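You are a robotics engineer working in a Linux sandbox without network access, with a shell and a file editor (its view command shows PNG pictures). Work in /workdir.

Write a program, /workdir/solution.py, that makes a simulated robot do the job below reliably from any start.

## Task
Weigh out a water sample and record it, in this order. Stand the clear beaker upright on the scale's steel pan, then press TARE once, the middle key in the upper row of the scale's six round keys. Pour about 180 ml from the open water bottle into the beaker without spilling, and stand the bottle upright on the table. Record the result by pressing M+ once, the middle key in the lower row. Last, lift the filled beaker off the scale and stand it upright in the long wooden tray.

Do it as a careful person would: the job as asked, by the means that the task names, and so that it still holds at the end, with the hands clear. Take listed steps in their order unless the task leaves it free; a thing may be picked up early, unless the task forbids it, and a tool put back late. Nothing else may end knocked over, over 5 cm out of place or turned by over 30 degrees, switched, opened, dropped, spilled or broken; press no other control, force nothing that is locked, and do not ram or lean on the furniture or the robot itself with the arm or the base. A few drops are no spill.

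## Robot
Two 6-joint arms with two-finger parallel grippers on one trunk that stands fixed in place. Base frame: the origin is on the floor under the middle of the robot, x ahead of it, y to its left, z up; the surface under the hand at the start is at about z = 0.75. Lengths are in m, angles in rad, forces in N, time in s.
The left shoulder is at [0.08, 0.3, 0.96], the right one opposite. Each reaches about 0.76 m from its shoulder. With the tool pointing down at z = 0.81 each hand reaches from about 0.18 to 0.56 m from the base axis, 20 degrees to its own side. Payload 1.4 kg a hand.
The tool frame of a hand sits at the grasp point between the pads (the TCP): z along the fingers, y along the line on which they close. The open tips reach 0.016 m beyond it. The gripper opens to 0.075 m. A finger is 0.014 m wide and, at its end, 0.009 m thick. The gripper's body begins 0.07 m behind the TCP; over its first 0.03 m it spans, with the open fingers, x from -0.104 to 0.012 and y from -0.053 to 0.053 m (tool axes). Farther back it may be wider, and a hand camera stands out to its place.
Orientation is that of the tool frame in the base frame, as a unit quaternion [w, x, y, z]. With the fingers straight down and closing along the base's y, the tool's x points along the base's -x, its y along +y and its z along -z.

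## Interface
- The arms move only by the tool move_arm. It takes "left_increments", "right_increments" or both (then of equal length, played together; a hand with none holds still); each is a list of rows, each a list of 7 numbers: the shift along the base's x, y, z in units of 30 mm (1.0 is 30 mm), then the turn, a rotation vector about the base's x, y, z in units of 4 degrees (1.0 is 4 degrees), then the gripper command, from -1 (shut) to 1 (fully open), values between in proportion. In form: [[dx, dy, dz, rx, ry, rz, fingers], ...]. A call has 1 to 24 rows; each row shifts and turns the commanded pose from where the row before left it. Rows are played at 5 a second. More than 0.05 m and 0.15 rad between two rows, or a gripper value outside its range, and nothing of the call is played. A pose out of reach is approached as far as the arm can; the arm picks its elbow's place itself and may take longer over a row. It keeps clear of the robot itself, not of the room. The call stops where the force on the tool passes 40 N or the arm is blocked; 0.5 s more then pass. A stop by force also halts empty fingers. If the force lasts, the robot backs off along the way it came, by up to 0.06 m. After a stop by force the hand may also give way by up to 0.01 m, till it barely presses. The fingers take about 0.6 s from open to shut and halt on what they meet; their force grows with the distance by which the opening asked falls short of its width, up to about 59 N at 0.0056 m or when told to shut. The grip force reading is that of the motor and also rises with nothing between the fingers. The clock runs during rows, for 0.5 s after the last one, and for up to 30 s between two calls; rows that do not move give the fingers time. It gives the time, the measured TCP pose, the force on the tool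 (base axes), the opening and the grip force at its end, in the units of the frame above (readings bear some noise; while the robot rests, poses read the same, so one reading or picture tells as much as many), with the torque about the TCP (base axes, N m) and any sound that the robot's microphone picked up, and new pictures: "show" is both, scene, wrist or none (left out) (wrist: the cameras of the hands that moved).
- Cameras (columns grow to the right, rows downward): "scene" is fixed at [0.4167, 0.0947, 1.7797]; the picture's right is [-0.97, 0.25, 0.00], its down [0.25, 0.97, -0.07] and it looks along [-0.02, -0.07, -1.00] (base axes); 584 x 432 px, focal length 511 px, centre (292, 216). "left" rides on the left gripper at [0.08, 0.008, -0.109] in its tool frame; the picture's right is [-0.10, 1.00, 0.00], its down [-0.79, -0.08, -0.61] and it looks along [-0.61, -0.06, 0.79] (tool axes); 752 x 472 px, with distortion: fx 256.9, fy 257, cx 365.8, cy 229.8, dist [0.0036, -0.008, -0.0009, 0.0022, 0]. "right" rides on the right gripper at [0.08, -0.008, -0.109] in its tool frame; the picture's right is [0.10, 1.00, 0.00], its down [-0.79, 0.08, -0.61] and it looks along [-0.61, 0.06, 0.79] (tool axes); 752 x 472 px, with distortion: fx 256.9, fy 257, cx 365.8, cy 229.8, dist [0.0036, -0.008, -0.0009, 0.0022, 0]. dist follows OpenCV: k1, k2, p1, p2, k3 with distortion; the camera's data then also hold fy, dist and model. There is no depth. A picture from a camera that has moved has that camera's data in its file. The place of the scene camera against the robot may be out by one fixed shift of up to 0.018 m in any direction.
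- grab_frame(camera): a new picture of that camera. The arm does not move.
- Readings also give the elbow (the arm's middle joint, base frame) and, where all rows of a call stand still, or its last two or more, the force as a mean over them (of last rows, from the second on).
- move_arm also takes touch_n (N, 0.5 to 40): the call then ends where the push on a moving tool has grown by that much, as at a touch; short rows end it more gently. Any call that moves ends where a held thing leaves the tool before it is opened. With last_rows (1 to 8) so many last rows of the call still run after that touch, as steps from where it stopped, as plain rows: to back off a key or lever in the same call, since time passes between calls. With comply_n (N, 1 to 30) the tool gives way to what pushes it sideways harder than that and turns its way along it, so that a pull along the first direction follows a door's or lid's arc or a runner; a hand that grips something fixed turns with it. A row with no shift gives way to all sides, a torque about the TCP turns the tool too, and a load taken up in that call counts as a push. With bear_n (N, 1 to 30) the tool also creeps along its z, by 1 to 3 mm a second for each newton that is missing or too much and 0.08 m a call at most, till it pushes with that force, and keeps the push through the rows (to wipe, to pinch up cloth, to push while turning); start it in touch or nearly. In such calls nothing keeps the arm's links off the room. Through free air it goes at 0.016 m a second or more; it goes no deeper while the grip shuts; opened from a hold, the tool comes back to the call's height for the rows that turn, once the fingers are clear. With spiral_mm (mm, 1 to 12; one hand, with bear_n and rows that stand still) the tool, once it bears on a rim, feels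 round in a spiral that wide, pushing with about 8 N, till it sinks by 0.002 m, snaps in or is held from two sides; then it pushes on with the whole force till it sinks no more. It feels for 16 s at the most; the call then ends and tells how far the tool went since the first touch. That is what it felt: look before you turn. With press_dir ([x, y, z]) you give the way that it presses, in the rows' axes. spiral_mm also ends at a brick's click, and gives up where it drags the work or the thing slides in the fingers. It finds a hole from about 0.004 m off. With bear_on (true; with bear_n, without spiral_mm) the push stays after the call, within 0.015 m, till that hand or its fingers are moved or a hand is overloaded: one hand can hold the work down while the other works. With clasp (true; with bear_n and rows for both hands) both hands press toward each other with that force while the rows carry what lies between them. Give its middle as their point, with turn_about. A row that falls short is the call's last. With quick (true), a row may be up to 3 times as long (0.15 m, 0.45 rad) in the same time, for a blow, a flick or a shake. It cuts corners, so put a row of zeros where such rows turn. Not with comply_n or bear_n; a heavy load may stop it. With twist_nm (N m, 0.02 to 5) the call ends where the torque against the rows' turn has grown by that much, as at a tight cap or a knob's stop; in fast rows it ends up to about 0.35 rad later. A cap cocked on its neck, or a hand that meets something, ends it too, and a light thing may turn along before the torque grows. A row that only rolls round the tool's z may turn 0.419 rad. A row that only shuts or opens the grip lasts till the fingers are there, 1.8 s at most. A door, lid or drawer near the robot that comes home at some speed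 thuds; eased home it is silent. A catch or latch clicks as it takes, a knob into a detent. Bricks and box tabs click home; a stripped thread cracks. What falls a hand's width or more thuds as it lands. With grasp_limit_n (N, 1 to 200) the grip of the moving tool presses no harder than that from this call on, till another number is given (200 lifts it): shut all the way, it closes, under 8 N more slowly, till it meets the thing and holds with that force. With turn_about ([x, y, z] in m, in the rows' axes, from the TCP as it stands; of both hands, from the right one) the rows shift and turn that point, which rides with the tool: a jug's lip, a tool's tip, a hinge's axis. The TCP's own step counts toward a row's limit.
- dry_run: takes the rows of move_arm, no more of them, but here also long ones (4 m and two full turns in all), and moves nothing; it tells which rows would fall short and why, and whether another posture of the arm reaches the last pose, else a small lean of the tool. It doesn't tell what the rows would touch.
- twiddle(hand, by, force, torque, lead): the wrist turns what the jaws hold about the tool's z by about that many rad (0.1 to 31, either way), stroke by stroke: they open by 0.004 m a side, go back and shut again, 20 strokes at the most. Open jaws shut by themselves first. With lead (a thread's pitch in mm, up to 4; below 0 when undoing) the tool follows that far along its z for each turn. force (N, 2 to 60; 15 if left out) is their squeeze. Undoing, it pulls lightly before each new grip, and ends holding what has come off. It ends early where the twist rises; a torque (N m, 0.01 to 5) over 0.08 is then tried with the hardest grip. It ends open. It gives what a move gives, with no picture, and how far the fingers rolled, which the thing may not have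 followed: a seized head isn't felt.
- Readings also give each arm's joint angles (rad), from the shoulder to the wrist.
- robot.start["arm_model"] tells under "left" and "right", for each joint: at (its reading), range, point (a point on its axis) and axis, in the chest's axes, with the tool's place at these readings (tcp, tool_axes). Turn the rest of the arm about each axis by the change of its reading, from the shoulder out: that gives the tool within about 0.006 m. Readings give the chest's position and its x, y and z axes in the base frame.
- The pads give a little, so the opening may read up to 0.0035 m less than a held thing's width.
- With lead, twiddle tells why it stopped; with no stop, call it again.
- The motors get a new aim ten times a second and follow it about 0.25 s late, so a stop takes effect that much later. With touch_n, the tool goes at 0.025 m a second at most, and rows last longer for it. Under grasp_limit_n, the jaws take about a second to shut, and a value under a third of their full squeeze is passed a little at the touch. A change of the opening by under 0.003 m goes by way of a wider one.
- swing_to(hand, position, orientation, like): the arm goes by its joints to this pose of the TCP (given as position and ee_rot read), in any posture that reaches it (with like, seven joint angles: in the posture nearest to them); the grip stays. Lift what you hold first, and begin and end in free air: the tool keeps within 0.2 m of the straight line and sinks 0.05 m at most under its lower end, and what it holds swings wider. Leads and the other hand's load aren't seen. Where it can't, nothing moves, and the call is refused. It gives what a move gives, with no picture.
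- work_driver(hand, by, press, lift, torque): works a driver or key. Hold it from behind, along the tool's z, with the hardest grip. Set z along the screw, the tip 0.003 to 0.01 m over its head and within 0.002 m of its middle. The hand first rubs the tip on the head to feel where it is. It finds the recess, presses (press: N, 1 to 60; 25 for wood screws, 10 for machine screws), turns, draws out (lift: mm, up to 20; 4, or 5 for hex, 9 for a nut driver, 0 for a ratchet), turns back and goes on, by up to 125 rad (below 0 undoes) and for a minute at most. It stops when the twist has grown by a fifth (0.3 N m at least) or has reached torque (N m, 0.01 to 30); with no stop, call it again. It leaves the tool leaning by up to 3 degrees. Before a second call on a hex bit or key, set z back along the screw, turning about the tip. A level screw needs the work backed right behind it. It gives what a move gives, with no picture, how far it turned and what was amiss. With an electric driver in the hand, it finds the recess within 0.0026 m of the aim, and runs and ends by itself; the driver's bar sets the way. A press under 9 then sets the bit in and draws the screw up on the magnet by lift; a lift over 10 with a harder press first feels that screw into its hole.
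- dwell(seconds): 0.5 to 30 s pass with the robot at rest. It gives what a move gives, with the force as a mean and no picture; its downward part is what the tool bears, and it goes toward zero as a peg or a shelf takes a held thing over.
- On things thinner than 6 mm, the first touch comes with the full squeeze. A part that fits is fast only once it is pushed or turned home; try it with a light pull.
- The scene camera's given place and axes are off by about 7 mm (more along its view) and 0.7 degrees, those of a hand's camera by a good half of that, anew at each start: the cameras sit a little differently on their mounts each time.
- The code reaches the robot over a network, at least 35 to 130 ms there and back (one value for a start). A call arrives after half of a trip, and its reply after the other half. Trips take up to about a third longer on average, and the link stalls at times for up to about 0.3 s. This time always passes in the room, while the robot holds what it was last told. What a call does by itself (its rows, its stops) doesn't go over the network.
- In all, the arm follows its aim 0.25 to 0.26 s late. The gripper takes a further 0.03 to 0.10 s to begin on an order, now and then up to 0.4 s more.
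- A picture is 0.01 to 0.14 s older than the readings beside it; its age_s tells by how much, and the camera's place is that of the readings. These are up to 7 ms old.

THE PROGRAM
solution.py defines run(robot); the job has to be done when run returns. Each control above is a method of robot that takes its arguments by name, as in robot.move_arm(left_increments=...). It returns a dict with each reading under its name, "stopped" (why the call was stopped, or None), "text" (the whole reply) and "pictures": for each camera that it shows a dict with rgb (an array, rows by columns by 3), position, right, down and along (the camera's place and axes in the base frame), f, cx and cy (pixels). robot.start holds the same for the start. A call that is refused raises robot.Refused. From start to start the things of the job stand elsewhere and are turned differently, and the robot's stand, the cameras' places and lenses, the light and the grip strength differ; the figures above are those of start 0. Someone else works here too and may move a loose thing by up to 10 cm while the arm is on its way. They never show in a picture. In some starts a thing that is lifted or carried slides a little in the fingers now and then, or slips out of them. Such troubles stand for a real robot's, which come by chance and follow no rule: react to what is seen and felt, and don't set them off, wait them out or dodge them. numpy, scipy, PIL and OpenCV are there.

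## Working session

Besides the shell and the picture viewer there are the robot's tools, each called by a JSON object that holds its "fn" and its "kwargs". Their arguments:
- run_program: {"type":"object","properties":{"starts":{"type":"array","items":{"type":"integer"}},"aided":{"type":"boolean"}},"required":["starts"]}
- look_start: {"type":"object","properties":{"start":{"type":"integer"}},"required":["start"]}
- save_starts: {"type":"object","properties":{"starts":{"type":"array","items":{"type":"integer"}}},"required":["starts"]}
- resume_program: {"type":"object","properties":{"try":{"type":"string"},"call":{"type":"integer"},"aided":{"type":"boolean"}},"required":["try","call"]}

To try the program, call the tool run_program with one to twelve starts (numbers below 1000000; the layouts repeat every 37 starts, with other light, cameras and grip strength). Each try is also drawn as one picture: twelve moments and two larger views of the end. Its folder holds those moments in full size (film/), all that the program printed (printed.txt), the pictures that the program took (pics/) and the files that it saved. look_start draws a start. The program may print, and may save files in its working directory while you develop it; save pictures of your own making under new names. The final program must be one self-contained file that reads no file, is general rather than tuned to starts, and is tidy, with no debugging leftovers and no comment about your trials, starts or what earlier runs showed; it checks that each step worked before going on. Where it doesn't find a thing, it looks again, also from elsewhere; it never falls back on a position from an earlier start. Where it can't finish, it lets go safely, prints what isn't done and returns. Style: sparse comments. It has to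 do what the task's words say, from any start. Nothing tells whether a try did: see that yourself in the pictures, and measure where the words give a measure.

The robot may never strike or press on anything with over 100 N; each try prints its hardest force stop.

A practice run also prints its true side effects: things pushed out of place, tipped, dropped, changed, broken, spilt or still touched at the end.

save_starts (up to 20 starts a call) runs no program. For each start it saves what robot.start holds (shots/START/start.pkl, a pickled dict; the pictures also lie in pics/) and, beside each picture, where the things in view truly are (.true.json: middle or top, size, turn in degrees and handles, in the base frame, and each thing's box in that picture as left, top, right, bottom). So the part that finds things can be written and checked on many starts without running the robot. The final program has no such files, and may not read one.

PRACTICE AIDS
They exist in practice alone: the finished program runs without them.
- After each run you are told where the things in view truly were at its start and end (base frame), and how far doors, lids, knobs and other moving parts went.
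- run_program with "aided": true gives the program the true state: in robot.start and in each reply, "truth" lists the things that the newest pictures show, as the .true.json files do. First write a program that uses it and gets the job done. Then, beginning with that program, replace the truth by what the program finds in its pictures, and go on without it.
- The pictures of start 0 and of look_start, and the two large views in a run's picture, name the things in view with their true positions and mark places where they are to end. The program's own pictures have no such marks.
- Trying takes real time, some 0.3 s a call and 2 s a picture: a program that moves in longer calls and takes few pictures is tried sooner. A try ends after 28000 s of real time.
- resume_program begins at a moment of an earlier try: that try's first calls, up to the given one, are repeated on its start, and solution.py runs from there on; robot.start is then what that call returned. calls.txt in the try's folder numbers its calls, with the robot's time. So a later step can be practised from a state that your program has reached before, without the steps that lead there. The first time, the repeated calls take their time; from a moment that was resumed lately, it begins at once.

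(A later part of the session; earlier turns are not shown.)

```bash
cd /workdir; cat dev/src/90_job.py
```

```text
# Places in the scale's level axes, from the TARE key; those of a hand come with heading and lift.
PAN, PAN_HALF = np.array([-0.062, 0.129, 0.037]), np.array([0.107, 0.096])
PARK, WALL = np.array([-0.032, 0.33, -0.07]), np.array([0, 0.405, 0])
SIGHTS = {"right": [(-0.13, -0.23, 55, 35), (-0.2, -0.12, 45, 30), (-0.2, -0.16, 5, 30), (-0.25, -0.36, 15, 20)],
          "left": [(-0.26, -0.05, 15, 35), (-0.3, -0.16, -10, 40), (-0.25, -0.11, -20, 35), (-0.28, -0.04, -35, 25),
                   (-0.29, 0.22, 0, 25)]}
DISPLAY_SIGHTS = [(-0.125, -0.115, 50, 50), (-0.16, -0.09, 35, 50), (-0.11, -0.14, 60, 45)]
TRAY_SIGHTS = [(-0.22, -0.2, -20, 20), (-0.25, -0.32, 15, 20)]
TRAY_WATCH = (-0.22, 0.04, -55, 30)

ABOVE_ALL = TABLE + 0.265
PRESS_POINT = np.array([0.0055, 0.006, 0.015])  # The corner of the shut fingers that meets a key first.
SAMPLE, SHORTFALL, GRAM = 180, 7, 0.00981
POUR_AXIS, POUR_SPIN = 15, 35
ATTEMPTS, LEAST_MATCH = 6, 0.33


class Thing:
    """A round thing, and the stages of a hand's way to it: distance, height over the grip and lift."""

    def __init__(self, name, matcher, tracker, width, weight, squeeze, stages):
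        self.name, self.matcher, self.tracker = name, matcher, tracker
        self.width, self.weight, self.squeeze, self.stages = width, weight, squeeze, stages
        self.place = self.heading = self.in_hand = self.first_hold = None

    def held_at(self, base, heading):
        return frame(turn(Z * rad(heading)), base) @ inv(self.in_hand)


def grip_at(base, heading, lift, height):
    return aim(base + 0.003 * level(heading) + height * Z, heading, lift)


def heading_of(T):
    return bearing(T[:3, 1]) - 90


def lift_of(T):
    return np.degrees(np.arccos(-T[2, 2]))


def lifts_near(wanted):
    return sorted(range(10, 81, 5), key=lambda lift: abs(lift - wanted))


class Job:
    def __init__(self, robot):
        _S['job'] = self  #dbg
        self.robot = robot
        self.left, self.right = Arm(robot, "left"), Arm(robot, "right")
        self.scale = Scale((self.left, self.right))
        self.beaker = Thing("beaker", beaker_match, None, 0.0694, 1.0, 25,
                            [(0.13, 0.145, 30), (0.075, 0.065, 45), (0.07, 0.012, 90), (0.05, 0.004, 90)])
        self.bottle = Thing("bottle", bottle_match, track_label, 0.06, 4.3, 30,
                            [(0.16, 0.177, 40), (0.14, 0.112, 55), (0.09, 0.052, 65), (0.052, 0.01, 90)])
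        self.display, self.tared = None, False
        self.grams = self.tilt = 0

    # Looking

    @property
    def floor(self):
        return self.scale.at(PARK)[2]

    def hover(self, arm, place, heading, lift):
        arm.travel(arm.pick([aim(place, heading, near)] for near in lifts_near(lift))[0])

    def look_from(self, arm, x, y, heading, lift, height=ABOVE_ALL):
        self.hover(arm, (*self.scale.at((x, y, 0))[:2], height), self.scale.heading + heading, lift)
        return arm.look()

    def rest(self, arm):
        self.hover(arm, (0.38, arm.shoulder[1], ABOVE_ALL), 0, 20)

    def calibrate(self, view):
        if view.arm.tips is None:
            tips = find_fingertips(view)
            view.arm.tips = None if tips is None else (view, tips)
        return self.scale.see(view)

    def tour(self, arm):
        views = []
        for sight in SIGHTS[arm.hand]:
            views.append(self.look_from(arm, *sight))
            self.calibrate(views[-1])
        return views

    def survey(self):
        tag('survey')  #dbg
        for arm in self.scale.arms:
            arm.travel(aim((*arm.pose[:2, 3], ABOVE_ALL), 0, 20))
        for x, y, heading in ((0.45, -0.2, 50), (0.42, -0.1, 25), (0.5, -0.25, 70), (0.42, -0.25, 5), (0.42, -0.25, -30)):
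            self.hover(self.right, (x, y, ABOVE_ALL), heading, 35)
            views = [self.right.look()]
            if self.calibrate(views[0]) is not None:
                break
        else:
            raise Failed("the scale was not found")
        views += self.tour(self.right)
        tag('survey left')  #dbg
        views += self.tour(self.left)
        note('state', np.degrees(self.scale.state[:6]), self.scale.state[6:9] * 1000, np.degrees(self.scale.state[12:18]), self.scale.state[18:21] * 1000, self.scale.state[24:27] * 1000, self.scale.heading)  #dbg
        self.left.wall = self.scale.at(WALL)[1]
        self.search(self.bottle, views)
        self.search(self.beaker, views)

    def search(self, thing, views):
        """Look for a thing all over the table and the pan."""
        table = np.r_[self.scale.at((-0.06, -0.02, 0))[:2], self.floor]
        found = [locate(thing.matcher, views, *area) for area in ((table, (0.27, 0.42)), (self.scale.at(PAN), PAN_HALF))]
        thing.place, match = max(found, key=lambda f: f[1])
        report(thing, thing.place, match, 'search')  #dbg

    def follow_up(self, thing, view, reach):
        """Find a thing again near its last place; gives how far it is from there."""
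        place, match = locate(thing.matcher, [view], thing.place, (reach, reach))
        report(thing, place, match, 'wide' if reach > 0.05 else 'near')  #dbg
        if match < LEAST_MATCH:
            raise Setback(f"the {thing.name} is not where it was")
        moved, thing.place = norm(place - thing.place), place
        return moved

    def watch(self):
        """Turn the right camera on the display and the pan."""
        self.right.grip = -1
        for sight in DISPLAY_SIGHTS:
            self.display = self.scale.see(self.look_from(self.right, *sight, ABOVE_ALL - 0.03))
            if self.display is not None:
                return
        raise Setback("the scale's panel cannot be seen")

    def reading(self):
        grams = read_display(self.right.look(), self.display)
        return read_display(self.right.look(), self.display) if grams is None else grams

    def weigh(self):
        """The display's reading, once it is steady."""
        last = None
        for _ in range(8):
            grams = self.reading()
            if None not in (grams, last) and abs(grams - last) <= 1:
                return grams
            last = grams
            self.robot.dwell(seconds=0.6)
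        raise Setback("the display cannot be read")

    def on_pan(self, place):
        return np.all(np.abs(place - self.scale.at(PAN)) < (*PAN_HALF - BEAKER_RADIUS, 0.02))

    def beaker_moved(self):
        """Check the beaker's place on the pan; where the hand left it is kept as the finer figure."""
        left_at = self.beaker.place
        moved = self.follow_up(self.beaker, self.right.look(), 0.12) > 0.022
        self.beaker.place = np.r_[(self.beaker.place if moved else left_at)[:2], self.scale.at(PAN)[2]]
        return moved

    # Handling

    def stage(self, arm, grip, heading, distance, rise, lift):
        """A tool frame on the way to a grip from which the camera sees the thing's base."""
        def plans():
            for near in lifts_near(lift):
                eye = apply(aim((rise + 0.06) * Z, 0, near), arm.mount[:3, 3])
                away = max(distance, eye[0] + eye[2] * np.tan(rad(near + 1)))
                yield [aim(grip + rise * Z - away * level(heading), heading, near)]
        return arm.pick(plans(), 0.08)[0]

    def grasp(self, arm, thing, plans, first_stage=0):
        """Go to a thing in stages, looking at each, and close the fingers on it."""
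        arm.grip, number = 1.0, first_stage
        for _ in range(3 * len(thing.stages)):
            if number <= max(first_stage, 2):
                target = arm.pick(plans(thing.place), 0.15)[0]
                heading, lift, height = heading_of(target), lift_of(target), target[2, 3] - thing.place[2]
            distance, rise, flattest = thing.stages[number]
            tag(f'{thing.name} stage {number}')  #dbg
            close = number >= 2
            arm.move(self.stage(arm, thing.place + height * Z, heading, distance, rise, min(flattest, lift)), 0.07 if close else 0.16)
            moved = self.follow_up(thing, arm.look(), 0.016 if close else 0.12)
            if close and moved > 0.019:
                raise Setback(f"the {thing.name} has moved")
            number += moved < 0.03
            if number == len(thing.stages):
                break
        else:
            raise Setback(f"the {thing.name} keeps moving")
        tag(f'{thing.name} in')  #dbg
        target, ahead = grip_at(thing.place, heading, lift, height), level(heading)
        note('grip', round(heading), round(lift), round(height, 3))  #dbg
        arm.move(shifted(target, -0.038 * ahead), 0.04)
        arm.point_at(apply(target, 0.01 * Z), 0.01 * Z, ahead, 0.002)
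        arm.shift(ahead * (ahead @ (target[:3, 3] - arm.pose[:3, 3])), 0.04)
        arm.look()  #dbg
        arm.fingers(-1, thing.squeeze)
        if abs(arm.gap - thing.width) > 0.0052:
            raise Setback(f"the fingers did not close round the {thing.name}")
        across = arm.pose[:3, 1]
        thing.place, thing.heading = thing.place - across * (across @ (thing.place - arm.pose[:3, 3])), heading
        thing.in_hand = inv(arm.pose) @ frame(turn(Z * rad(heading)), thing.place)
        thing.first_hold = (arm.look(), thing.in_hand) if thing.tracker else None
        arm.held, arm.point = thing, apply(thing.in_hand, 0.8 * height * Z)
        tell(arm, thing)  #dbg

    def check_hold(self, arm):
        """Check that the thing is still in the fingers, and follow small slides."""
        thing = arm.held
        slipped = abs(arm.gap - thing.width) > 0.0052
        if thing.tracker and not slipped:
            in_hand, match = thing.tracker(arm.look(), *thing.first_hold)
            note('track', round(match, 2), apart(thing.first_hold[1], in_hand) * np.repeat([1000, 57.3], 3))  #dbg
            thing.in_hand = in_hand if match > 0.5 else thing.in_hand
            slipped = match <= 0.5 or norm(apart(thing.first_hold[1], in_hand)[:3]) > 0.022
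        tell(arm, thing)  #dbg
        if slipped:
            raise Setback(f"the {thing.name} has slipped")

    def lift(self, arm, weight):
        thing = arm.held
        tag(f'{thing.name} lift')  #dbg
        arm.move(thing.held_at(thing.place + 0.025 * Z, thing.heading), 0.03, force=weight * Z)
        self.check_hold(arm)

    def carry(self, arm, base, heading=None):
        arm.move(arm.held.held_at(base, bearing(base - arm.shoulder) if heading is None else heading), 0.09)
        self.check_hold(arm)

    def over_pan(self, place):
        return np.r_[place[:2], self.scale.at(PAN)[2] + 0.035]

    def drawn_in(self, place):
        """Over a place at carrying height, but nearer where the right arm would be stretched."""
        away = (place - self.right.shoulder) * [1, 1, 0]
        return self.over_pan(place - away * max(0, 1 - 0.67 / norm(away)))

    def set_down(self, arm, base):
        """Lower the held thing until its weight is off the arm, and open the fingers."""
        thing, heading = arm.held, heading_of(arm.planned)
        tag(f'{thing.name} down')  #dbg
        arm.move(thing.held_at(base + 0.02 * Z, heading), 0.06)
        tell(arm, thing)  #dbg
        arm.move(thing.held_at(base - 0.002 * Z, heading), 0.02)
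        arm.follow([arm.goal] * 8, force=-1.2 * Z)
        thing.place = np.r_[(arm.pose @ thing.in_hand)[:2, 3], base[2]]
        tell(arm, thing)  #dbg
        arm.relax()
        arm.fingers(1)
        arm.held = None

    def withdraw(self, arm):
        tag('withdraw')  #dbg
        T = arm.planned
        back = -level(heading_of(T))
        if T[2, 3] < ABOVE_ALL - 0.02:
            arm.shift(0.045 * back + 0.025 * Z, 0.05)
            self.hover(arm, (*(T[:3, 3] + 0.08 * back)[:2], ABOVE_ALL), heading_of(T), 50)

    def inspect(self, arm, thing):
        """Check from above that a thing stands where it was left; gives the picture."""
        arm.travel(self.stage(arm, thing.place + 0.08 * Z, heading_of(arm.planned), *thing.stages[0]))
        view = arm.look()
        self.follow_up(thing, view, 0.12)
        return view

    def let_go(self, arm):
        """Stand a held thing back in its place, open the hand and draw it clear."""
        thing = arm.held
        tag('let go')  #dbg
        arm.follow([arm.goal], rest=5)
        if thing:
            base = (arm.pose @ thing.in_hand)[:3, 3]
            if arm.gap > 0.02:
                if norm((base - thing.place)[:2]) > 0.02:
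                    arm.move(thing.held_at(self.over_pan(base), heading_of(arm.planned)), 0.08)
                    arm.move(thing.held_at(self.over_pan(thing.place), thing.heading), 0.08)
                self.set_down(arm, thing.place)
            else:
                on_pan = np.r_[base[:2], self.scale.at(PAN)[2]]
                thing.place, arm.held = on_pan if self.on_pan(on_pan) else np.r_[base[:2], self.floor], None
                arm.shift(0.04 * Z, 0.05, force=np.zeros(3))
        arm.relax()
        if arm.gap > 0.02:
            arm.fingers(1)
        self.withdraw(arm)

    def persist(self, step, arm, thing):
        """Do a step; after a setback free the hand and begin again, from the second time on with a new search."""
        for attempt in range(ATTEMPTS):
            try:
                if attempt:
                    self.let_go(arm)
                    other = self.left if arm is self.right else self.right
                    if other.held is None:
                        self.rest(other)
                if attempt > 1 and thing:
                    self.search(thing, self.tour(arm))
                return step()
            except Setback as setback:
                print(f"Setback: {setback}.")
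                note('SETBACK', setback)  #dbg
        raise Failed("it went wrong too often")

    # The steps

    def bottle_plans(self, lifts):
        def plans(place):
            for lift in lifts:
                for heading in (0, -15, -30, -45, -60):
                    yield [grip_at(place, heading, lift, 0.088), aim(place + 0.1 * Z - 0.1 * level(heading), heading, lift - 5)]
        return plans

    def beaker_plans(self, goal):
        def plans(place):
            # The camera hangs below the hand, so flat grips are taken higher and only where the reach calls for them.
            far = norm((place - self.right.shoulder)[:2]) > 0.72
            for lift, height in [(78, 0.082)] if far else [(55, 0.075), (60, 0.075), (65, 0.075), (71, 0.082)]:
                yield [grip_at(base, bearing(base - self.right.shoulder), lift, height)
                       for base in (place, self.drawn_in(place), goal, self.over_pan(goal))]
        return plans

    def park_bottle(self):
        bottle = self.bottle
        bottle.place, bottle.heading = self.scale.at(PARK), self.scale.heading
        self.carry(self.left, self.over_pan(bottle.place), bottle.heading)
        self.set_down(self.left, bottle.place)

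    def clear_way(self):
        """Move the bottle from before the scale to its side, and hold it there ready for pouring."""
        arm, bottle, first_stage = self.left, self.bottle, 0
        if bottle.place[1] < self.scale.at(PARK)[1] - 0.06:
            self.grasp(arm, bottle, self.bottle_plans((70, 65, 75)))
            self.lift(arm, bottle.weight - self.grams * GRAM)
            self.carry(arm, self.over_pan(bottle.place), bottle.heading)
            self.park_bottle()
            first_stage = len(bottle.stages) - 1
        self.grasp(arm, bottle, self.bottle_plans((70, 75)), first_stage)

    def load_scale(self):
        """Stand the beaker on the pan unless it is there, and check that the scale bears it."""
        arm, beaker = self.right, self.beaker
        if not self.on_pan(beaker.place):
            far = norm((self.scale.at(PAN) - arm.shoulder)[:2]) > 0.71
            spot = self.scale.at(PAN - ((0.056, 0.046, 0) if far else (0.04, 0.035, 0)))
            self.grasp(arm, beaker, self.beaker_plans(spot))
            self.lift(arm, beaker.weight + self.grams * GRAM)
            self.carry(arm, self.drawn_in(beaker.place))
            self.carry(arm, self.over_pan(spot))
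            self.set_down(arm, spot)
            self.withdraw(arm)
        tag('check pan')  #dbg
        self.watch()
        self.beaker_moved()
        grams = self.weigh()
        if not self.on_pan(beaker.place) or grams < (-5 if self.tared else 20):
            raise Setback("the beaker does not stand on the pan")
        self.grams = grams if self.tared else 0

    def fingertip(self, key):
        """The panel's frame as the right camera sees it, and the fingertip's place from a key in its axes."""
        panel = self.scale.see(self.right.look())
        if panel is None:
            raise Setback("the keys cannot be seen")
        note('tip', (apply(inv(panel), apply(self.right.pose, PRESS_POINT)) - on_panel(key)) * 1000, keys())  #dbg
        return panel, apply(inv(panel), apply(self.right.pose, PRESS_POINT)) - on_panel(key)

    def push(self, key, lead):
        """Steer the fingertip onto a key and push until it clicks; gives how far it drifted on the last stretch."""
        arm, normal = self.right, self.scale.panel[:3, 2]
        for gap in (0.017, 0.011, 0.011, 0.011, 0.011, 0.011):
            panel, off = self.fingertip(key)
            if arm.clicks or (norm((off - lead)[:2]) < 0.0018 and off[2] < 0.015):
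                break
            if abs(off[2] - gap) > 0.003:
                arm.shift((gap - off[2]) * normal, 0.02)
            arm.point_at(apply(panel, on_panel(key) + lead), PRESS_POINT, normal, 0.001)
        else:
            raise Setback("the fingertip did not come to rest over the key")
        if not arm.clicks:
            arm.shift((KEY_HEIGHT + 0.0015 - off[2]) * normal, 0.008)
        if not arm.clicks:
            off = self.fingertip(key)[1]
        for force in (2.5, 4, 6):
            if not arm.clicks and norm(off[:2]) < 0.0045:
                arm.shift(-0.002 * normal, 0.008, force=-force * normal)
                tip_report(self, key)  #dbg
        return (off - lead) * [1, 1, 0]

    def press(self, key):
        """Press a key once; tells whether it clicked."""
        arm, normal, lead = self.right, self.scale.panel[:3, 2], 0.0015 * X
        tag('press')  #dbg
        place = apply(self.scale.panel, on_panel(key))
        turns = [aim(place, self.scale.heading + 70 - 30 * s, 55 + 15 * s, -35 * s) for s in np.linspace(0, 1, 9)]
        T = arm.pick(([shifted(T, gap * normal - T[:3, :3] @ PRESS_POINT) for gap in (0, 0.04)] for T in turns), 0.18)[0]
        clear = shifted(T, 0.07 * normal - 0.02 * T[:3, 2])
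        arm.grip, arm.point, arm.clicks = -1, PRESS_POINT, 0
        arm.travel(clear)
        for _ in range(ATTEMPTS):
            try:
                arm.move(shifted(T, 0.03 * normal))
                lead = -0.6 * self.push(key, lead)
            except Setback as setback:
                print(f"Setback: {setback}.")
                note('SETBACK', setback)  #dbg
            arm.shift(0.025 * normal, 0.08, force=np.zeros(3))
            if arm.clicks:
                break
        arm.move(clear)
        note('clicks', arm.clicks)  #dbg
        return arm.clicks > 0

    def tare(self):
        self.tared = self.tared or self.press(TARE)
        self.watch()
        self.tared = abs(self.weigh()) <= 1
        if not self.tared:
            raise Setback("the display did not go to zero")

    def pour_pose(self, beaker, tilt):
        """The left tool's frame with the bottle's lip over the beaker and the hand above the bottle."""
        axis = self.scale.heading + POUR_AXIS
        R = turn(level(axis) * rad(tilt)) @ turn(Z * rad(axis))
        over = np.interp(tilt, (45, 60, 70, 80), (0.095, 0.055, 0.04, 0.03))
        lip = beaker + (BEAKER_HEIGHT + over) * Z + 0.002 * level(axis + 90)
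        return frame(R @ turn(Z * rad(-POUR_SPIN)), lip - R @ [0, -MOUTH_RADIUS, BOTTLE_HEIGHT]) @ inv(self.bottle.in_hand)

    def tip(self, beaker, tilt, rate):
        start, self.tilt = self.tilt, tilt
        rows = max(1, round(5 * abs(tilt - start) / rate))
        self.left.point = apply(self.bottle.in_hand, (0, 0, 0.072 + 0.025 * (tilt / 90) ** 3))
        self.left.trace([self.pour_pose(beaker, start + s * (tilt - start)) for s in eased(rows)], rest=0,
                        force=(self.bottle.weight - self.grams * GRAM) * Z)

    def start_flow(self, beaker):
        """Tip the bottle in steps, checking it and the beaker before each, until the display rises."""
        before = self.grams
        while self.grams < before + 2:
            if self.tilt > 100:
                raise Failed("no more water comes")
            self.check_hold(self.left)
            if self.beaker_moved():
                raise Setback("the beaker has moved")
            self.tip(beaker, self.tilt + np.clip(0.03 * (SAMPLE - self.grams), 0.4, 2.5), 8)
            self.grams = self.reading()
            if self.grams is None or self.grams < before - 3:
                self.grams = before
                raise Setback("the display does not show the sample")
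            pour_report(self, self.tilt, 0)  #dbg

    def fill(self, beaker):
        """Steer the flow by the display, ever slower, until what is under way completes the sample."""
        flow = 0
        while self.tilt < 105:
            seconds_left = (SAMPLE - self.grams) / max(flow, 0.1) - 0.5
            if seconds_left < 1:
                return time.sleep(max(seconds_left, 0))
            clock = self.left.clock
            self.tip(beaker, self.tilt + np.clip(0.01 * (SAMPLE - self.grams), 0.2, 0.8) - 0.01 * min(flow, 20), 10)
            grams = self.reading()
            if grams is None or not -3 < grams - self.grams < 70:
                return
            flow += 0.7 * ((grams - self.grams) / (self.left.clock - clock) - flow)
            self.grams = grams
            pour_report(self, self.tilt, flow)  #dbg

    def dispense(self):
        """Bring the lifted bottle over the beaker, pour until the display shows the sample and tip it back."""
        tag('tilt')  #dbg
        self.beaker_moved()
        beaker, self.tilt, onset = self.beaker.place, 45, 65
        self.left.move(self.pour_pose(beaker, self.tilt), 0.06)
        try:
            self.check_hold(self.left)
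            while self.grams < SAMPLE - SHORTFALL:
                self.tip(beaker, onset, 8)
                tag('pour')  #dbg
                self.start_flow(beaker)
                self.fill(beaker)
                onset = self.tilt - 1.5
                tag('untilt')  #dbg
                self.tip(beaker, self.tilt - 10, 25)
                self.grams = self.weigh()
                note('poured', self.grams)  #dbg
        finally:
            self.tip(beaker, 45, 15)

    def pour(self):
        arm, bottle = self.left, self.bottle
        if self.grams < SAMPLE - SHORTFALL:
            if arm.held is None:
                self.clear_way()
            self.persist(self.load_scale, self.right, self.beaker)
            self.lift(arm, bottle.weight - self.grams * GRAM)
            self.carry(arm, self.over_pan(bottle.place) + 0.005 * Z, bottle.heading)
            self.dispense()
            self.park_bottle()
            self.withdraw(arm)
        self.inspect(arm, bottle)

    def record(self):
        self.load_scale()
        if not self.press(MEMORY_PLUS):
            raise Failed("M+ did not click")

    def see_tray(self, arm, sights):
        views = [self.look_from(arm, *sight) for sight in sights]
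        tray = find_tray(views, np.r_[self.scale.at((-0.1, -0.25, 0))[:2], self.floor + TRAY_FLOOR], (0.2, 0.15))
        if tray is None:
            raise Setback("the tray cannot be seen")
        return tray

    def spot_in(self, tray):
        """The place nearest the tray's middle to which the held beaker can be brought."""
        arm, spots = self.right, apply(tray, np.outer((0, -0.04, 0.04, -0.08, 0.08), X))
        T = arm.pick(([self.beaker.held_at(spot, bearing(spot - arm.shoulder))] for spot in spots), 0.1)[0]
        return (T @ self.beaker.in_hand)[:3, 3]

    def unload_scale(self):
        """Take the beaker to the tray, while the left camera makes sure that the tray stays under it."""
        arm, beaker = self.right, self.beaker
        tag('tray')  #dbg
        arm.grip = 1.0
        tray = self.see_tray(arm, TRAY_SIGHTS)
        left_error = self.see_tray(self.left, [TRAY_WATCH])[:3, 3] - tray[:3, 3]
        if norm(left_error) > 0.04:
            raise Setback("the tray has moved")
        self.rest(self.left)
        self.grasp(arm, beaker, self.beaker_plans(tray[:3, 3]))
        self.lift(arm, beaker.weight + self.grams * GRAM)
        self.carry(arm, self.drawn_in(beaker.place))
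        spot, heights = self.spot_in(tray), [0.135, 0.04]
        for _ in range(ATTEMPTS):
            self.carry(arm, spot + heights[0] * Z)
            tray = shifted(self.see_tray(self.left, [TRAY_WATCH]), -left_error)
            if np.any(np.abs(apply(inv(tray), spot)[:2]) > (0.09, 0.007)):
                spot = self.spot_in(tray)
            elif not (heights := heights[1:]):
                break
        else:
            raise Setback("the tray keeps moving")
        self.set_down(arm, spot)
        self.withdraw(arm)
        seen = find_tray([self.inspect(arm, beaker)], tray[:3, 3], (0.12, 0.12))
        note('in tray', apply(inv(tray if seen is None else seen), beaker.place) * 1000)  #dbg
        if np.any(np.abs(apply(inv(tray if seen is None else seen), beaker.place)[:2]) > (0.11, 0.024)):
            raise Setback("the beaker does not stand in the tray")
        self.rest(self.left)

    def steps(self):
        return [("find the things", self.survey, self.right, None),
                ("move the bottle aside", self.clear_way, self.left, self.bottle),
                ("stand the beaker on the pan", self.load_scale, self.right, self.beaker),
                ("press TARE", self.tare, self.right, None),
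                ("pour the sample and stand the bottle on the table", self.pour, self.left, self.bottle),
                ("press M+", self.record, self.right, self.beaker),
                ("stand the beaker in the tray", self.unload_scale, self.right, self.beaker)]


def run(robot):
    job = Job(robot)
    steps = job.steps()
    for number, (_, *step) in enumerate(steps):
        try:
            job.persist(*step)
        except (Failed, robot.Refused) as reason:
            note('FAILED', reason, _tb.format_exc())  #dbg
            print(f"Stopped because {reason}. Not done: " + "; ".join(step[0] for step in steps[number:]) + ".")
            for arm in job.scale.arms:
                with suppress(Failed, robot.Refused):
                    job.let_go(arm)
            return
    print(f"Done: {job.grams} g of water weighed out and recorded.")
```

```bash
cd /workdir; cat dev/src/20_view.py dev/src/30_panel.py dev/src/40_display.py
```

```text
def camera_frame(picture):
    axes = np.array([picture["right"], picture["down"], picture["along"]]).T
    return frame(Rotation.from_matrix(axes).as_matrix(), picture["position"])


def blur(image, sigma):
    return cv2.GaussianBlur(image, (0, 0), sigma, borderType=cv2.BORDER_REPLICATE)


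def sample(image, pixels):
    flat = np.nan_to_num(pixels).astype(np.float32).reshape(-1, pixels.shape[-2], 2)
    values = cv2.remap(image, flat, None, cv2.INTER_LINEAR, borderMode=cv2.BORDER_REPLICATE)
    return values.reshape(pixels.shape[:-1] + image.shape[2:])


def outline(corners, spacing):
    """Evenly spaced points along a run of straight edges."""
    corners = np.asarray(corners, float)
    return np.concatenate([np.linspace(a, b, max(1, round(norm(b - a) / spacing)), endpoint=False)
                           for a, b in zip(corners, corners[1:])] + [corners[-1:]])


class View:
    """A picture of a hand camera; its place follows the arm's calibration."""

    def __init__(self, arm, picture):
        self.arm = arm
        self.rgb = picture["rgb"].astype(np.float32)
        self.q = arm.chain.solve(camera_frame(picture) @ inv(arm.given_mount), arm.q)[0]
        self.gap = arm.gap
        self.focal = np.array([picture["f"], picture.get("fy", picture["f"])])
        self.centre = np.array([picture["cx"], picture["cy"]])
        self.distortion = np.array(picture.get("dist", np.zeros(5)), float)
        keep(self)  #dbg

    @property
    def tool(self):
        return self.arm.chain.pose(self.q + self.arm.offset)

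    @property
    def pose(self):
        return self.tool @ self.arm.mount

    def project(self, points, pose=None):
        local = apply(inv(self.pose if pose is None else pose), points)
        depth = np.maximum(local[..., 2], 1e-3)
        x, y = np.clip(local[..., 0] / depth, -2, 2), np.clip(local[..., 1] / depth, -2, 2)
        k1, k2, p1, p2, k3 = self.distortion
        r = np.minimum(x * x + y * y, 4)
        gain = 1 + r * (k1 + r * (k2 + r * k3))
        bent = [x * gain + 2 * p1 * x * y + p2 * (r + 2 * x * x), y * gain + p1 * (r + 2 * y * y) + 2 * p2 * x * y]
        return np.stack(bent, -1) * self.focal + self.centre

    def ray(self, pixel):
        K = np.array([[self.focal[0], 0, self.centre[0]], [0, self.focal[1], self.centre[1]], [0, 0, 1]])
        x, y = cv2.undistortPoints(np.array([[pixel]], float), K, self.distortion)[0, 0]
        return self.pose[:3, :3] @ [x, y, 1] / norm([x, y, 1])

    def at_height(self, pixel, z):
        eye, ray = self.pose[:3, 3], self.ray(pixel)
        return eye + ray * (z - eye[2]) / ray[2]

    def inside(self, pixels):
        rows, columns = self.rgb.shape[:2]
        return np.all((pixels > 1) & (pixels < [columns - 2, rows - 2]), axis=-1)


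FINGER = np.array([[-0.018, 0.0375, 0.002], [-0.006, 0.0375, 0.016], [0.006, 0.0375, 0.016],
                   [0.006, 0.0405, 0.016], [0.006, 0.0445, -0.009], [0.006, 0.050, -0.024]])
OPEN_TIPS = np.array([[0.006, -0.039, 0.016], [0.006, 0.039, 0.016]])


def find_fingertips(view):
    """Pixels of the open fingertips: they stay dark and in place while the room moves behind them."""
    image = blur(np.sqrt(np.max(view.arm.backdrop, axis=0)), 0.7)
    slope = np.dstack(np.gradient(image)[::-1])
    tips = []
    for side, tip in zip((-1, 1), view.project(OPEN_TIPS, view.arm.given_mount)):
        edge = outline(view.project(FINGER * [1, side, 1], view.arm.given_mount), 1.5)
        outward = np.gradient(edge, axis=0)[:, ::-1] * [side, -side]
        outward /= norm(outward, axis=1)[:, None]
        best = np.zeros(2)
        for reach, step in ((24, 1), (1.5, 0.125)):
            span = np.arange(-reach, reach + step, step)
            shifts = best + np.dstack(np.meshgrid(span, span)).reshape(-1, 2)
            scores = (sample(slope, edge + shifts[:, None]) * outward).sum(-1).mean(-1)
            best = shifts[scores.argmax()]
        if scores.max() < 0.25:
            return None
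        tips.append(tip + best)
    return np.array(tips)


# The scale's panel, in mm from the TARE key: u to the right, v up the slope.
SLOPE = rad(38.6)
PANEL_UNIT = np.array([0.001005, 0.00099, 0.001])
PANEL_BOUNDS = (-162, 36, -50, 30)
PANEL_MIDDLE = np.array([-63, -10, 0]) * PANEL_UNIT
PANEL_HEIGHT, KEY_HEIGHT = TABLE + 0.07, 0.0028
KEYS = np.array([(-17.9, 0), (0, 0), (17.9, 0), (-22.95, -19.1), (-5.05, -19.1), (12.85, -19.1)])
TARE, MEMORY_PLUS = KEYS[1], KEYS[4]


def on_panel(uv):
    uv = np.asarray(uv, float)
    return np.concatenate([uv, 0 * uv[..., :1]], -1) * PANEL_UNIT


def panel_frame(place, yaw):
    return frame(turn(Z * yaw) @ turn(X * SLOPE), place)


def draw_panel():
    fine = 8
    u0, u1, v0, v1 = PANEL_BOUNDS
    image = np.full(((v1 - v0) * fine, (u1 - u0) * fine, 3), (200, 204, 192), np.uint8)

    def pixels(uv):
        return np.round(((np.array(uv, float) - [u0, v1]) * [fine, -fine] - 0.5) * 16).astype(np.int32)

    def shape(corners, colour):
        cv2.fillPoly(image, [pixels(corners)], colour, cv2.LINE_8, 4)

    def box(left, right, bottom, top, colour):
        shape([(left, bottom), (right, bottom), (right, top), (left, top)], colour)

    box(-74.2, 29.2, -12.8, 26.2, (160, 172, 170))
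    shape([(-154.6, -43.8), (29.2, -43.8), (29.2, 16.4), (-19.4, 16.4), (-36.5, -3.5), (-74.8, -3.5),
           (-81.2, -12.8), (-154.6, -12.8)], (42, 47, 50))
    shape([(-15.2, 18.7), (29.2, 18.7), (29.2, 26.2), (-8.8, 26.2)], (42, 47, 50))
    box(-125.7, -36.1, -4.2, 21.4, (40, 22, 26))
    box(-124, -37.8, -2.5, 19.7, (102, 44, 50))
    box(-91, -42, 3, 17, (160, 62, 72))
    shape([(-151.8, 1), (-148.6, -2.2), (-131.4, -2.2), (-128.2, 1), (-128.2, 17.1), (-131.4, 20.3),
           (-148.6, 20.3), (-151.8, 17.1)], (165, 85, 95))
    box(-145, -135, 1, 18.5, (195, 160, 165))
    box(-56.6, -39.4, -40.7, -10.8, (192, 203, 207))
    box(-54.5, -41.5, -16.5, -12.5, (105, 115, 122))
    box(-121, -79, -9.5, -6, (150, 154, 150))
    for lettering in [(-147, -109, -28.5, -23.5), (-92, -70, -26.5, -21), (-102, -61, -33, -29.5),
                      (-98, -64, -38.5, -35), (-32, 25, -37.3, -34.3), (-74, -42, -9.5, -5.5)]:
        box(*lettering, (95, 101, 101))
    for key in KEYS:
        cv2.circle(image, tuple(pixels(key).tolist()), int(5.4 * fine * 16), (150, 136, 133), -1, cv2.LINE_8, 4)
    return cv2.resize(image, None, fx=1 / fine, fy=1 / fine, interpolation=cv2.INTER_AREA).astype(np.float32)


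PANEL = draw_panel()


def panel_grid(step, margin=(0, 0)):
    u0, u1, v0, v1 = PANEL_BOUNDS
    u = np.arange(u0 - margin[0] + step / 2, u1 + margin[0], step)
    v = np.arange(v1 + margin[1] - step / 2, v0 - margin[1], -step)
    uv = np.dstack(np.meshgrid(u, v))
    to_key = norm(uv[:, :, None] - KEYS, axis=-1).min(-1)
    return on_panel(uv) + np.clip(8.5 - to_key, 0, 1)[..., None] * KEY_HEIGHT * Z


def guess_panels(view):
    """Panel frames that would explain the reddest spots of the picture as the display."""
    red, green, blue = np.moveaxis(view.rgb, -1, 0)
    redness = blur(np.maximum(red - green - 2 * np.maximum(green - blue, 0), 0), 4)
    for _ in range(3):
        pixel = cv2.minMaxLoc(redness)[3]
        cv2.circle(redness, pixel, 30, 0, -1)
        if view.ray(pixel)[2] < -0.2:
            for yaw in rad([0, 20, -20]):
                T = panel_frame(view.at_height(pixel, PANEL_HEIGHT + 0.006), yaw)
                yield shifted(T, -T[:3, :3] @ on_panel((-75, 10)))


def search_panel(view, guess, margin, turns):
    """Slide the drawn panel over the picture; gives the match and the panel's frame."""
    def pattern(image):
        image = np.dstack([image[..., 1], image[..., 0] - image[..., 1]])
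        return blur(image, 1) - blur(image, 8)

    template = pattern(cv2.resize(PANEL, None, fx=0.5, fy=0.5, interpolation=cv2.INTER_AREA))
    found = []
    for angle in turns:
        R = turn(Z * rad(angle))
        T = guess @ frame(R, PANEL_MIDDLE - R @ PANEL_MIDDLE)
        seen = pattern(sample(view.rgb, view.project(apply(T, panel_grid(2, margin)))))
        _, match, _, (x, y) = cv2.minMaxLoc(cv2.matchTemplate(seen, template, cv2.TM_CCOEFF_NORMED))
        found.append((match, shifted(T, T[:3, :3] @ on_panel((2 * x - margin[0], margin[1] - 2 * y)))))
    return max(found, key=lambda f: f[0])


def align_panel(view, guess, widths=(4, 2, 1, 1)):
    """Fit the panel's whole pose to the picture; gives it with the share of edges that agree and its information."""
    grid, eye = panel_grid(1), view.pose
    green = np.ascontiguousarray(view.rgb[..., 1])
    prior = np.diag(np.repeat([0.03, 0.08], 3) ** -2.0)
    corner, along_u, along_v = view.project(apply(guess, PANEL_MIDDLE + 0.001 * np.array([0 * X, X, Y])), eye)
    softness = 0.9 * norm(inv(np.c_[along_u - corner, along_v - corner] + 1e-6 * np.eye(2)), axis=1).clip(0, 5)
    T = guess
    for width in widths:
        wanted = cv2.GaussianBlur(blur(PANEL[..., 1], width), (0, 0), softness[0], sigmaY=softness[1])
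        down, right = np.gradient(wanted)
        trust = np.ones_like(wanted)
        for _ in range(8):
            pixels = view.project(apply(T, grid), eye)
            visible = view.inside(pixels).astype(np.float32)
            seen = blur(sample(green, pixels), width)
            weight = visible * trust + 1e-4
            total = blur(weight, 14)
            seen_mean, wanted_mean = blur(weight * seen, 14) / total, blur(weight * wanted, 14) / total
            gain = np.sqrt((blur(weight * (wanted - wanted_mean) ** 2, 14) / total + 50)
                           / (blur(weight * (seen - seen_mean) ** 2, 14) / total + 50))
            error = (seen - seen_mean) * gain + wanted_mean - wanted
            trust = 1 / (1 + blur(error * error, 2) / 400) ** 2
            rays = grid - apply(inv(T), eye[:3, 3])
            slope = np.dstack([right, -down, (down * rays[..., 1] - right * rays[..., 0]) / rays[..., 2]]) * 1000
            J = np.dstack([slope, np.cross(grid - PANEL_MIDDLE, slope)]).reshape(-1, 6)
            weighted = J.T * (visible * trust).ravel() / (16000 * width)
            information = weighted @ J
            step = -np.linalg.solve(information + prior, weighted @ error.ravel() + prior @ panel_change(guess, T))
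            R = turn(step[3:])
            T = T @ frame(R, PANEL_MIDDLE + step[:3] - R @ PANEL_MIDDLE)
            if np.abs(step * np.repeat([1, 0.1], 3)).max() < 3e-5 * width:
                break
    edges = right * right + down * down
    return T, float((visible * trust * edges).sum() / edges.sum()), information


def panel_change(A, B):
    """Shift of the panel's middle and turn from frame A to frame B, in the panel's axes."""
    D = inv(A) @ B
    return np.r_[apply(D, PANEL_MIDDLE) - PANEL_MIDDLE, turn_vector(D[:3, :3])]


class Scale:
    """The scale's place, fitted together with the arms' joint offsets and camera mounts to all sights of its panel."""

    SPREAD = np.r_[rad([1.0, 1.0, 1.0, 2.5, 2.5, 2.5]), [0.003] * 3, rad([0.4] * 3)]

    def __init__(self, arms):
        self.arms, self.sights, self.panel = arms, [], None
        self.state = np.zeros(28)

    def at(self, offset):
        """A place given from the TARE key in the scale's level axes."""
        return self.state[24:27] + turn(Z * self.state[27]) @ offset

    @property
    def heading(self):
        return np.degrees(self.state[27])

    def see(self, view):
        """Look for the panel in a picture and learn from it; gives the panel's frame there, or None."""
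        known = sum(sight[0] is view.arm for sight in self.sights)
        margin, turns = ((20, 16), (0,)) if known > 2 else ((70, 50), (-6, 0, 6))
        guesses = [] if self.panel is None else [self.panel]
        guesses += [] if known > 2 else guess_panels(view)
        match, T = max((search_panel(view, guess, margin, turns) for guess in guesses), key=lambda f: f[0], default=(0, None))
        if match < 0.4:
            note('no panel', round(match, 2))  #dbg
            return None
        T, agreement, information = align_panel(view, T)
        if match * agreement < 0.2:
            note('poor panel', round(match, 2), round(agreement, 2))  #dbg
            return None
        if self.panel is None:
            self.state[24:] = *T[:3, 3], rad(bearing(T[:3, 0]))
        else:  #dbg
            note('panel', view.arm.hand, round(match, 2), round(agreement, 2), 'off', panel_change(self.panel, T) * np.repeat([1000, 57.3], 3))  #dbg
        noise = 4 * inv(information + np.eye(6)) + np.diag(np.repeat([0.0012, rad(0.25)], 3) ** 2)
        local = inv(view.pose) @ T
        self.sights.append((view.arm, view.q, local, inv(np.linalg.cholesky(noise))))
        self.fit()
        return view.pose @ local

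    def adopt(self, state):
        self.panel = panel_frame(state[24:27], state[27])
        for arm, part in zip(self.arms, state[:24].reshape(2, 12)):
            arm.offset, arm.mount = part[:6], arm.given_mount @ frame(turn(part[9:]), part[6:9])

    def errors(self, state):
        self.adopt(state)
        rows = [white @ panel_change(self.panel, arm.chain.pose(q + arm.offset) @ arm.mount @ local) for arm, q, local, white in self.sights]
        rows += [(arm.tips[0].project(OPEN_TIPS, arm.mount) - arm.tips[1]).ravel() / 0.6 for arm in self.arms if arm.tips]
        return rows + [np.r_[state[:24] / np.tile(self.SPREAD, 2), (state[26] - PANEL_HEIGHT) / 0.003]]

    def fit(self):
        for _ in range(6):
            rows = self.errors(self.state)
            weight = np.concatenate([np.full(len(row), (1 + row @ row / 16) ** -0.35) for row in rows[:-1]] + [np.ones(25)])
            error = np.concatenate(rows)
            J = np.array([np.concatenate(self.errors(self.state + d)) - error for d in 1e-5 * np.eye(28)]).T / 1e-5
            step = np.linalg.lstsq(J * weight[:, None], -error * weight, rcond=None)[0]
            self.state = self.state + step
            if np.abs(step).max() < 1e-3:
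                break
        self.adopt(self.state)


# The display, in the panel's mm: the middle of the first of its last four digits, their pitch and a digit's strokes.
FIRST_DIGIT, DIGIT_PITCH, DIGIT_SLANT, CELL = np.array([-86.7, 10]), 13.37, 0.11, 26
STROKES = {"a": [(-2.6, 6.5), (2.6, 6.5)], "b": [(3.8, 5.4), (3.8, 1.1)], "c": [(3.8, -1.1), (3.8, -5.4)],
           "d": [(-2.6, -6.5), (2.6, -6.5)], "e": [(-3.8, -5.4), (-3.8, -1.1)], "f": [(-3.8, 1.1), (-3.8, 5.4)],
           "g": [(-2.6, 0), (2.6, 0)]}
GLYPHS = {"0": "abcdef", "1": "bc", "2": "abdeg", "3": "abcdg", "4": "bcfg", "5": "acdfg", "6": "acdefg",
          "7": "abc", "8": "abcdefg", "9": "abcdfg", "-": "g"}


def display_grid(cells, margin):
    """Upright picture coordinates over a row of digits, from the middle of the first one."""
    u, v = np.arange(-margin, cells * CELL + margin) - (CELL - 1) / 2, np.arange(-18 - margin, 19 + margin)
    return np.dstack(np.meshgrid(u, v)) * DIGIT_PITCH / CELL


def draw_glyph(strokes, sigma):
    grid = display_grid(1, 8)
    points = np.concatenate([outline(STROKES[name], 0.2) for name in strokes])
    lit = np.clip((1.1 - norm(grid[:, :, None] - points, axis=-1).min(-1)) * 2, 0, 1).astype(np.float32)
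    return cv2.GaussianBlur(lit, (0, 0), sigma, sigmaY=1.2 * sigma)[8:-8, 8:-8]


GLYPH_SETS = [[draw_glyph(strokes, sigma) for strokes in GLYPHS.values()] for sigma in (1.5, 2.1, 2.7, 3.3)]


def read_display(view, panel):
    """The grams that the display shows, or None where it cannot be read."""
    grid = display_grid(5, 5) + [-DIGIT_PITCH, 0]
    grid = grid + grid[..., 1:] * [DIGIT_SLANT, 0] + FIRST_DIGIT
    seen = sample(view.rgb[..., 0] - view.rgb[..., 1], view.project(apply(panel, on_panel(grid))))
    maps = np.array([[cv2.matchTemplate(seen, glyph, cv2.TM_CCOEFF_NORMED) for glyph in glyphs] for glyphs in GLYPH_SETS])
    maps = np.array([maps[..., cell * CELL:cell * CELL + 11] for cell in range(5)])
    total = maps[1:].max(2).sum(0)
    sharpness, row, column = np.unravel_index(total.argmax(), total.shape)
    scores = maps[:, sharpness, :, row, column]
    digits, sign = scores[1:, :10], -1 if scores[0, 10] > 0.6 else 1
    misfit, next_misfit = np.sort(1 - digits).T[:2]
    note('display', repr("".join(map(str, digits.argmax(1)))), sign, misfit.max().round(2), (next_misfit / misfit).min().round(2), scores[0, 10].round(2))  #dbg
    if misfit.max() > 0.3 or np.any(next_misfit < 1.2 * misfit):
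        return None
    return sign * int(digits.argmax(1) @ [1000, 100, 10, 1])
```

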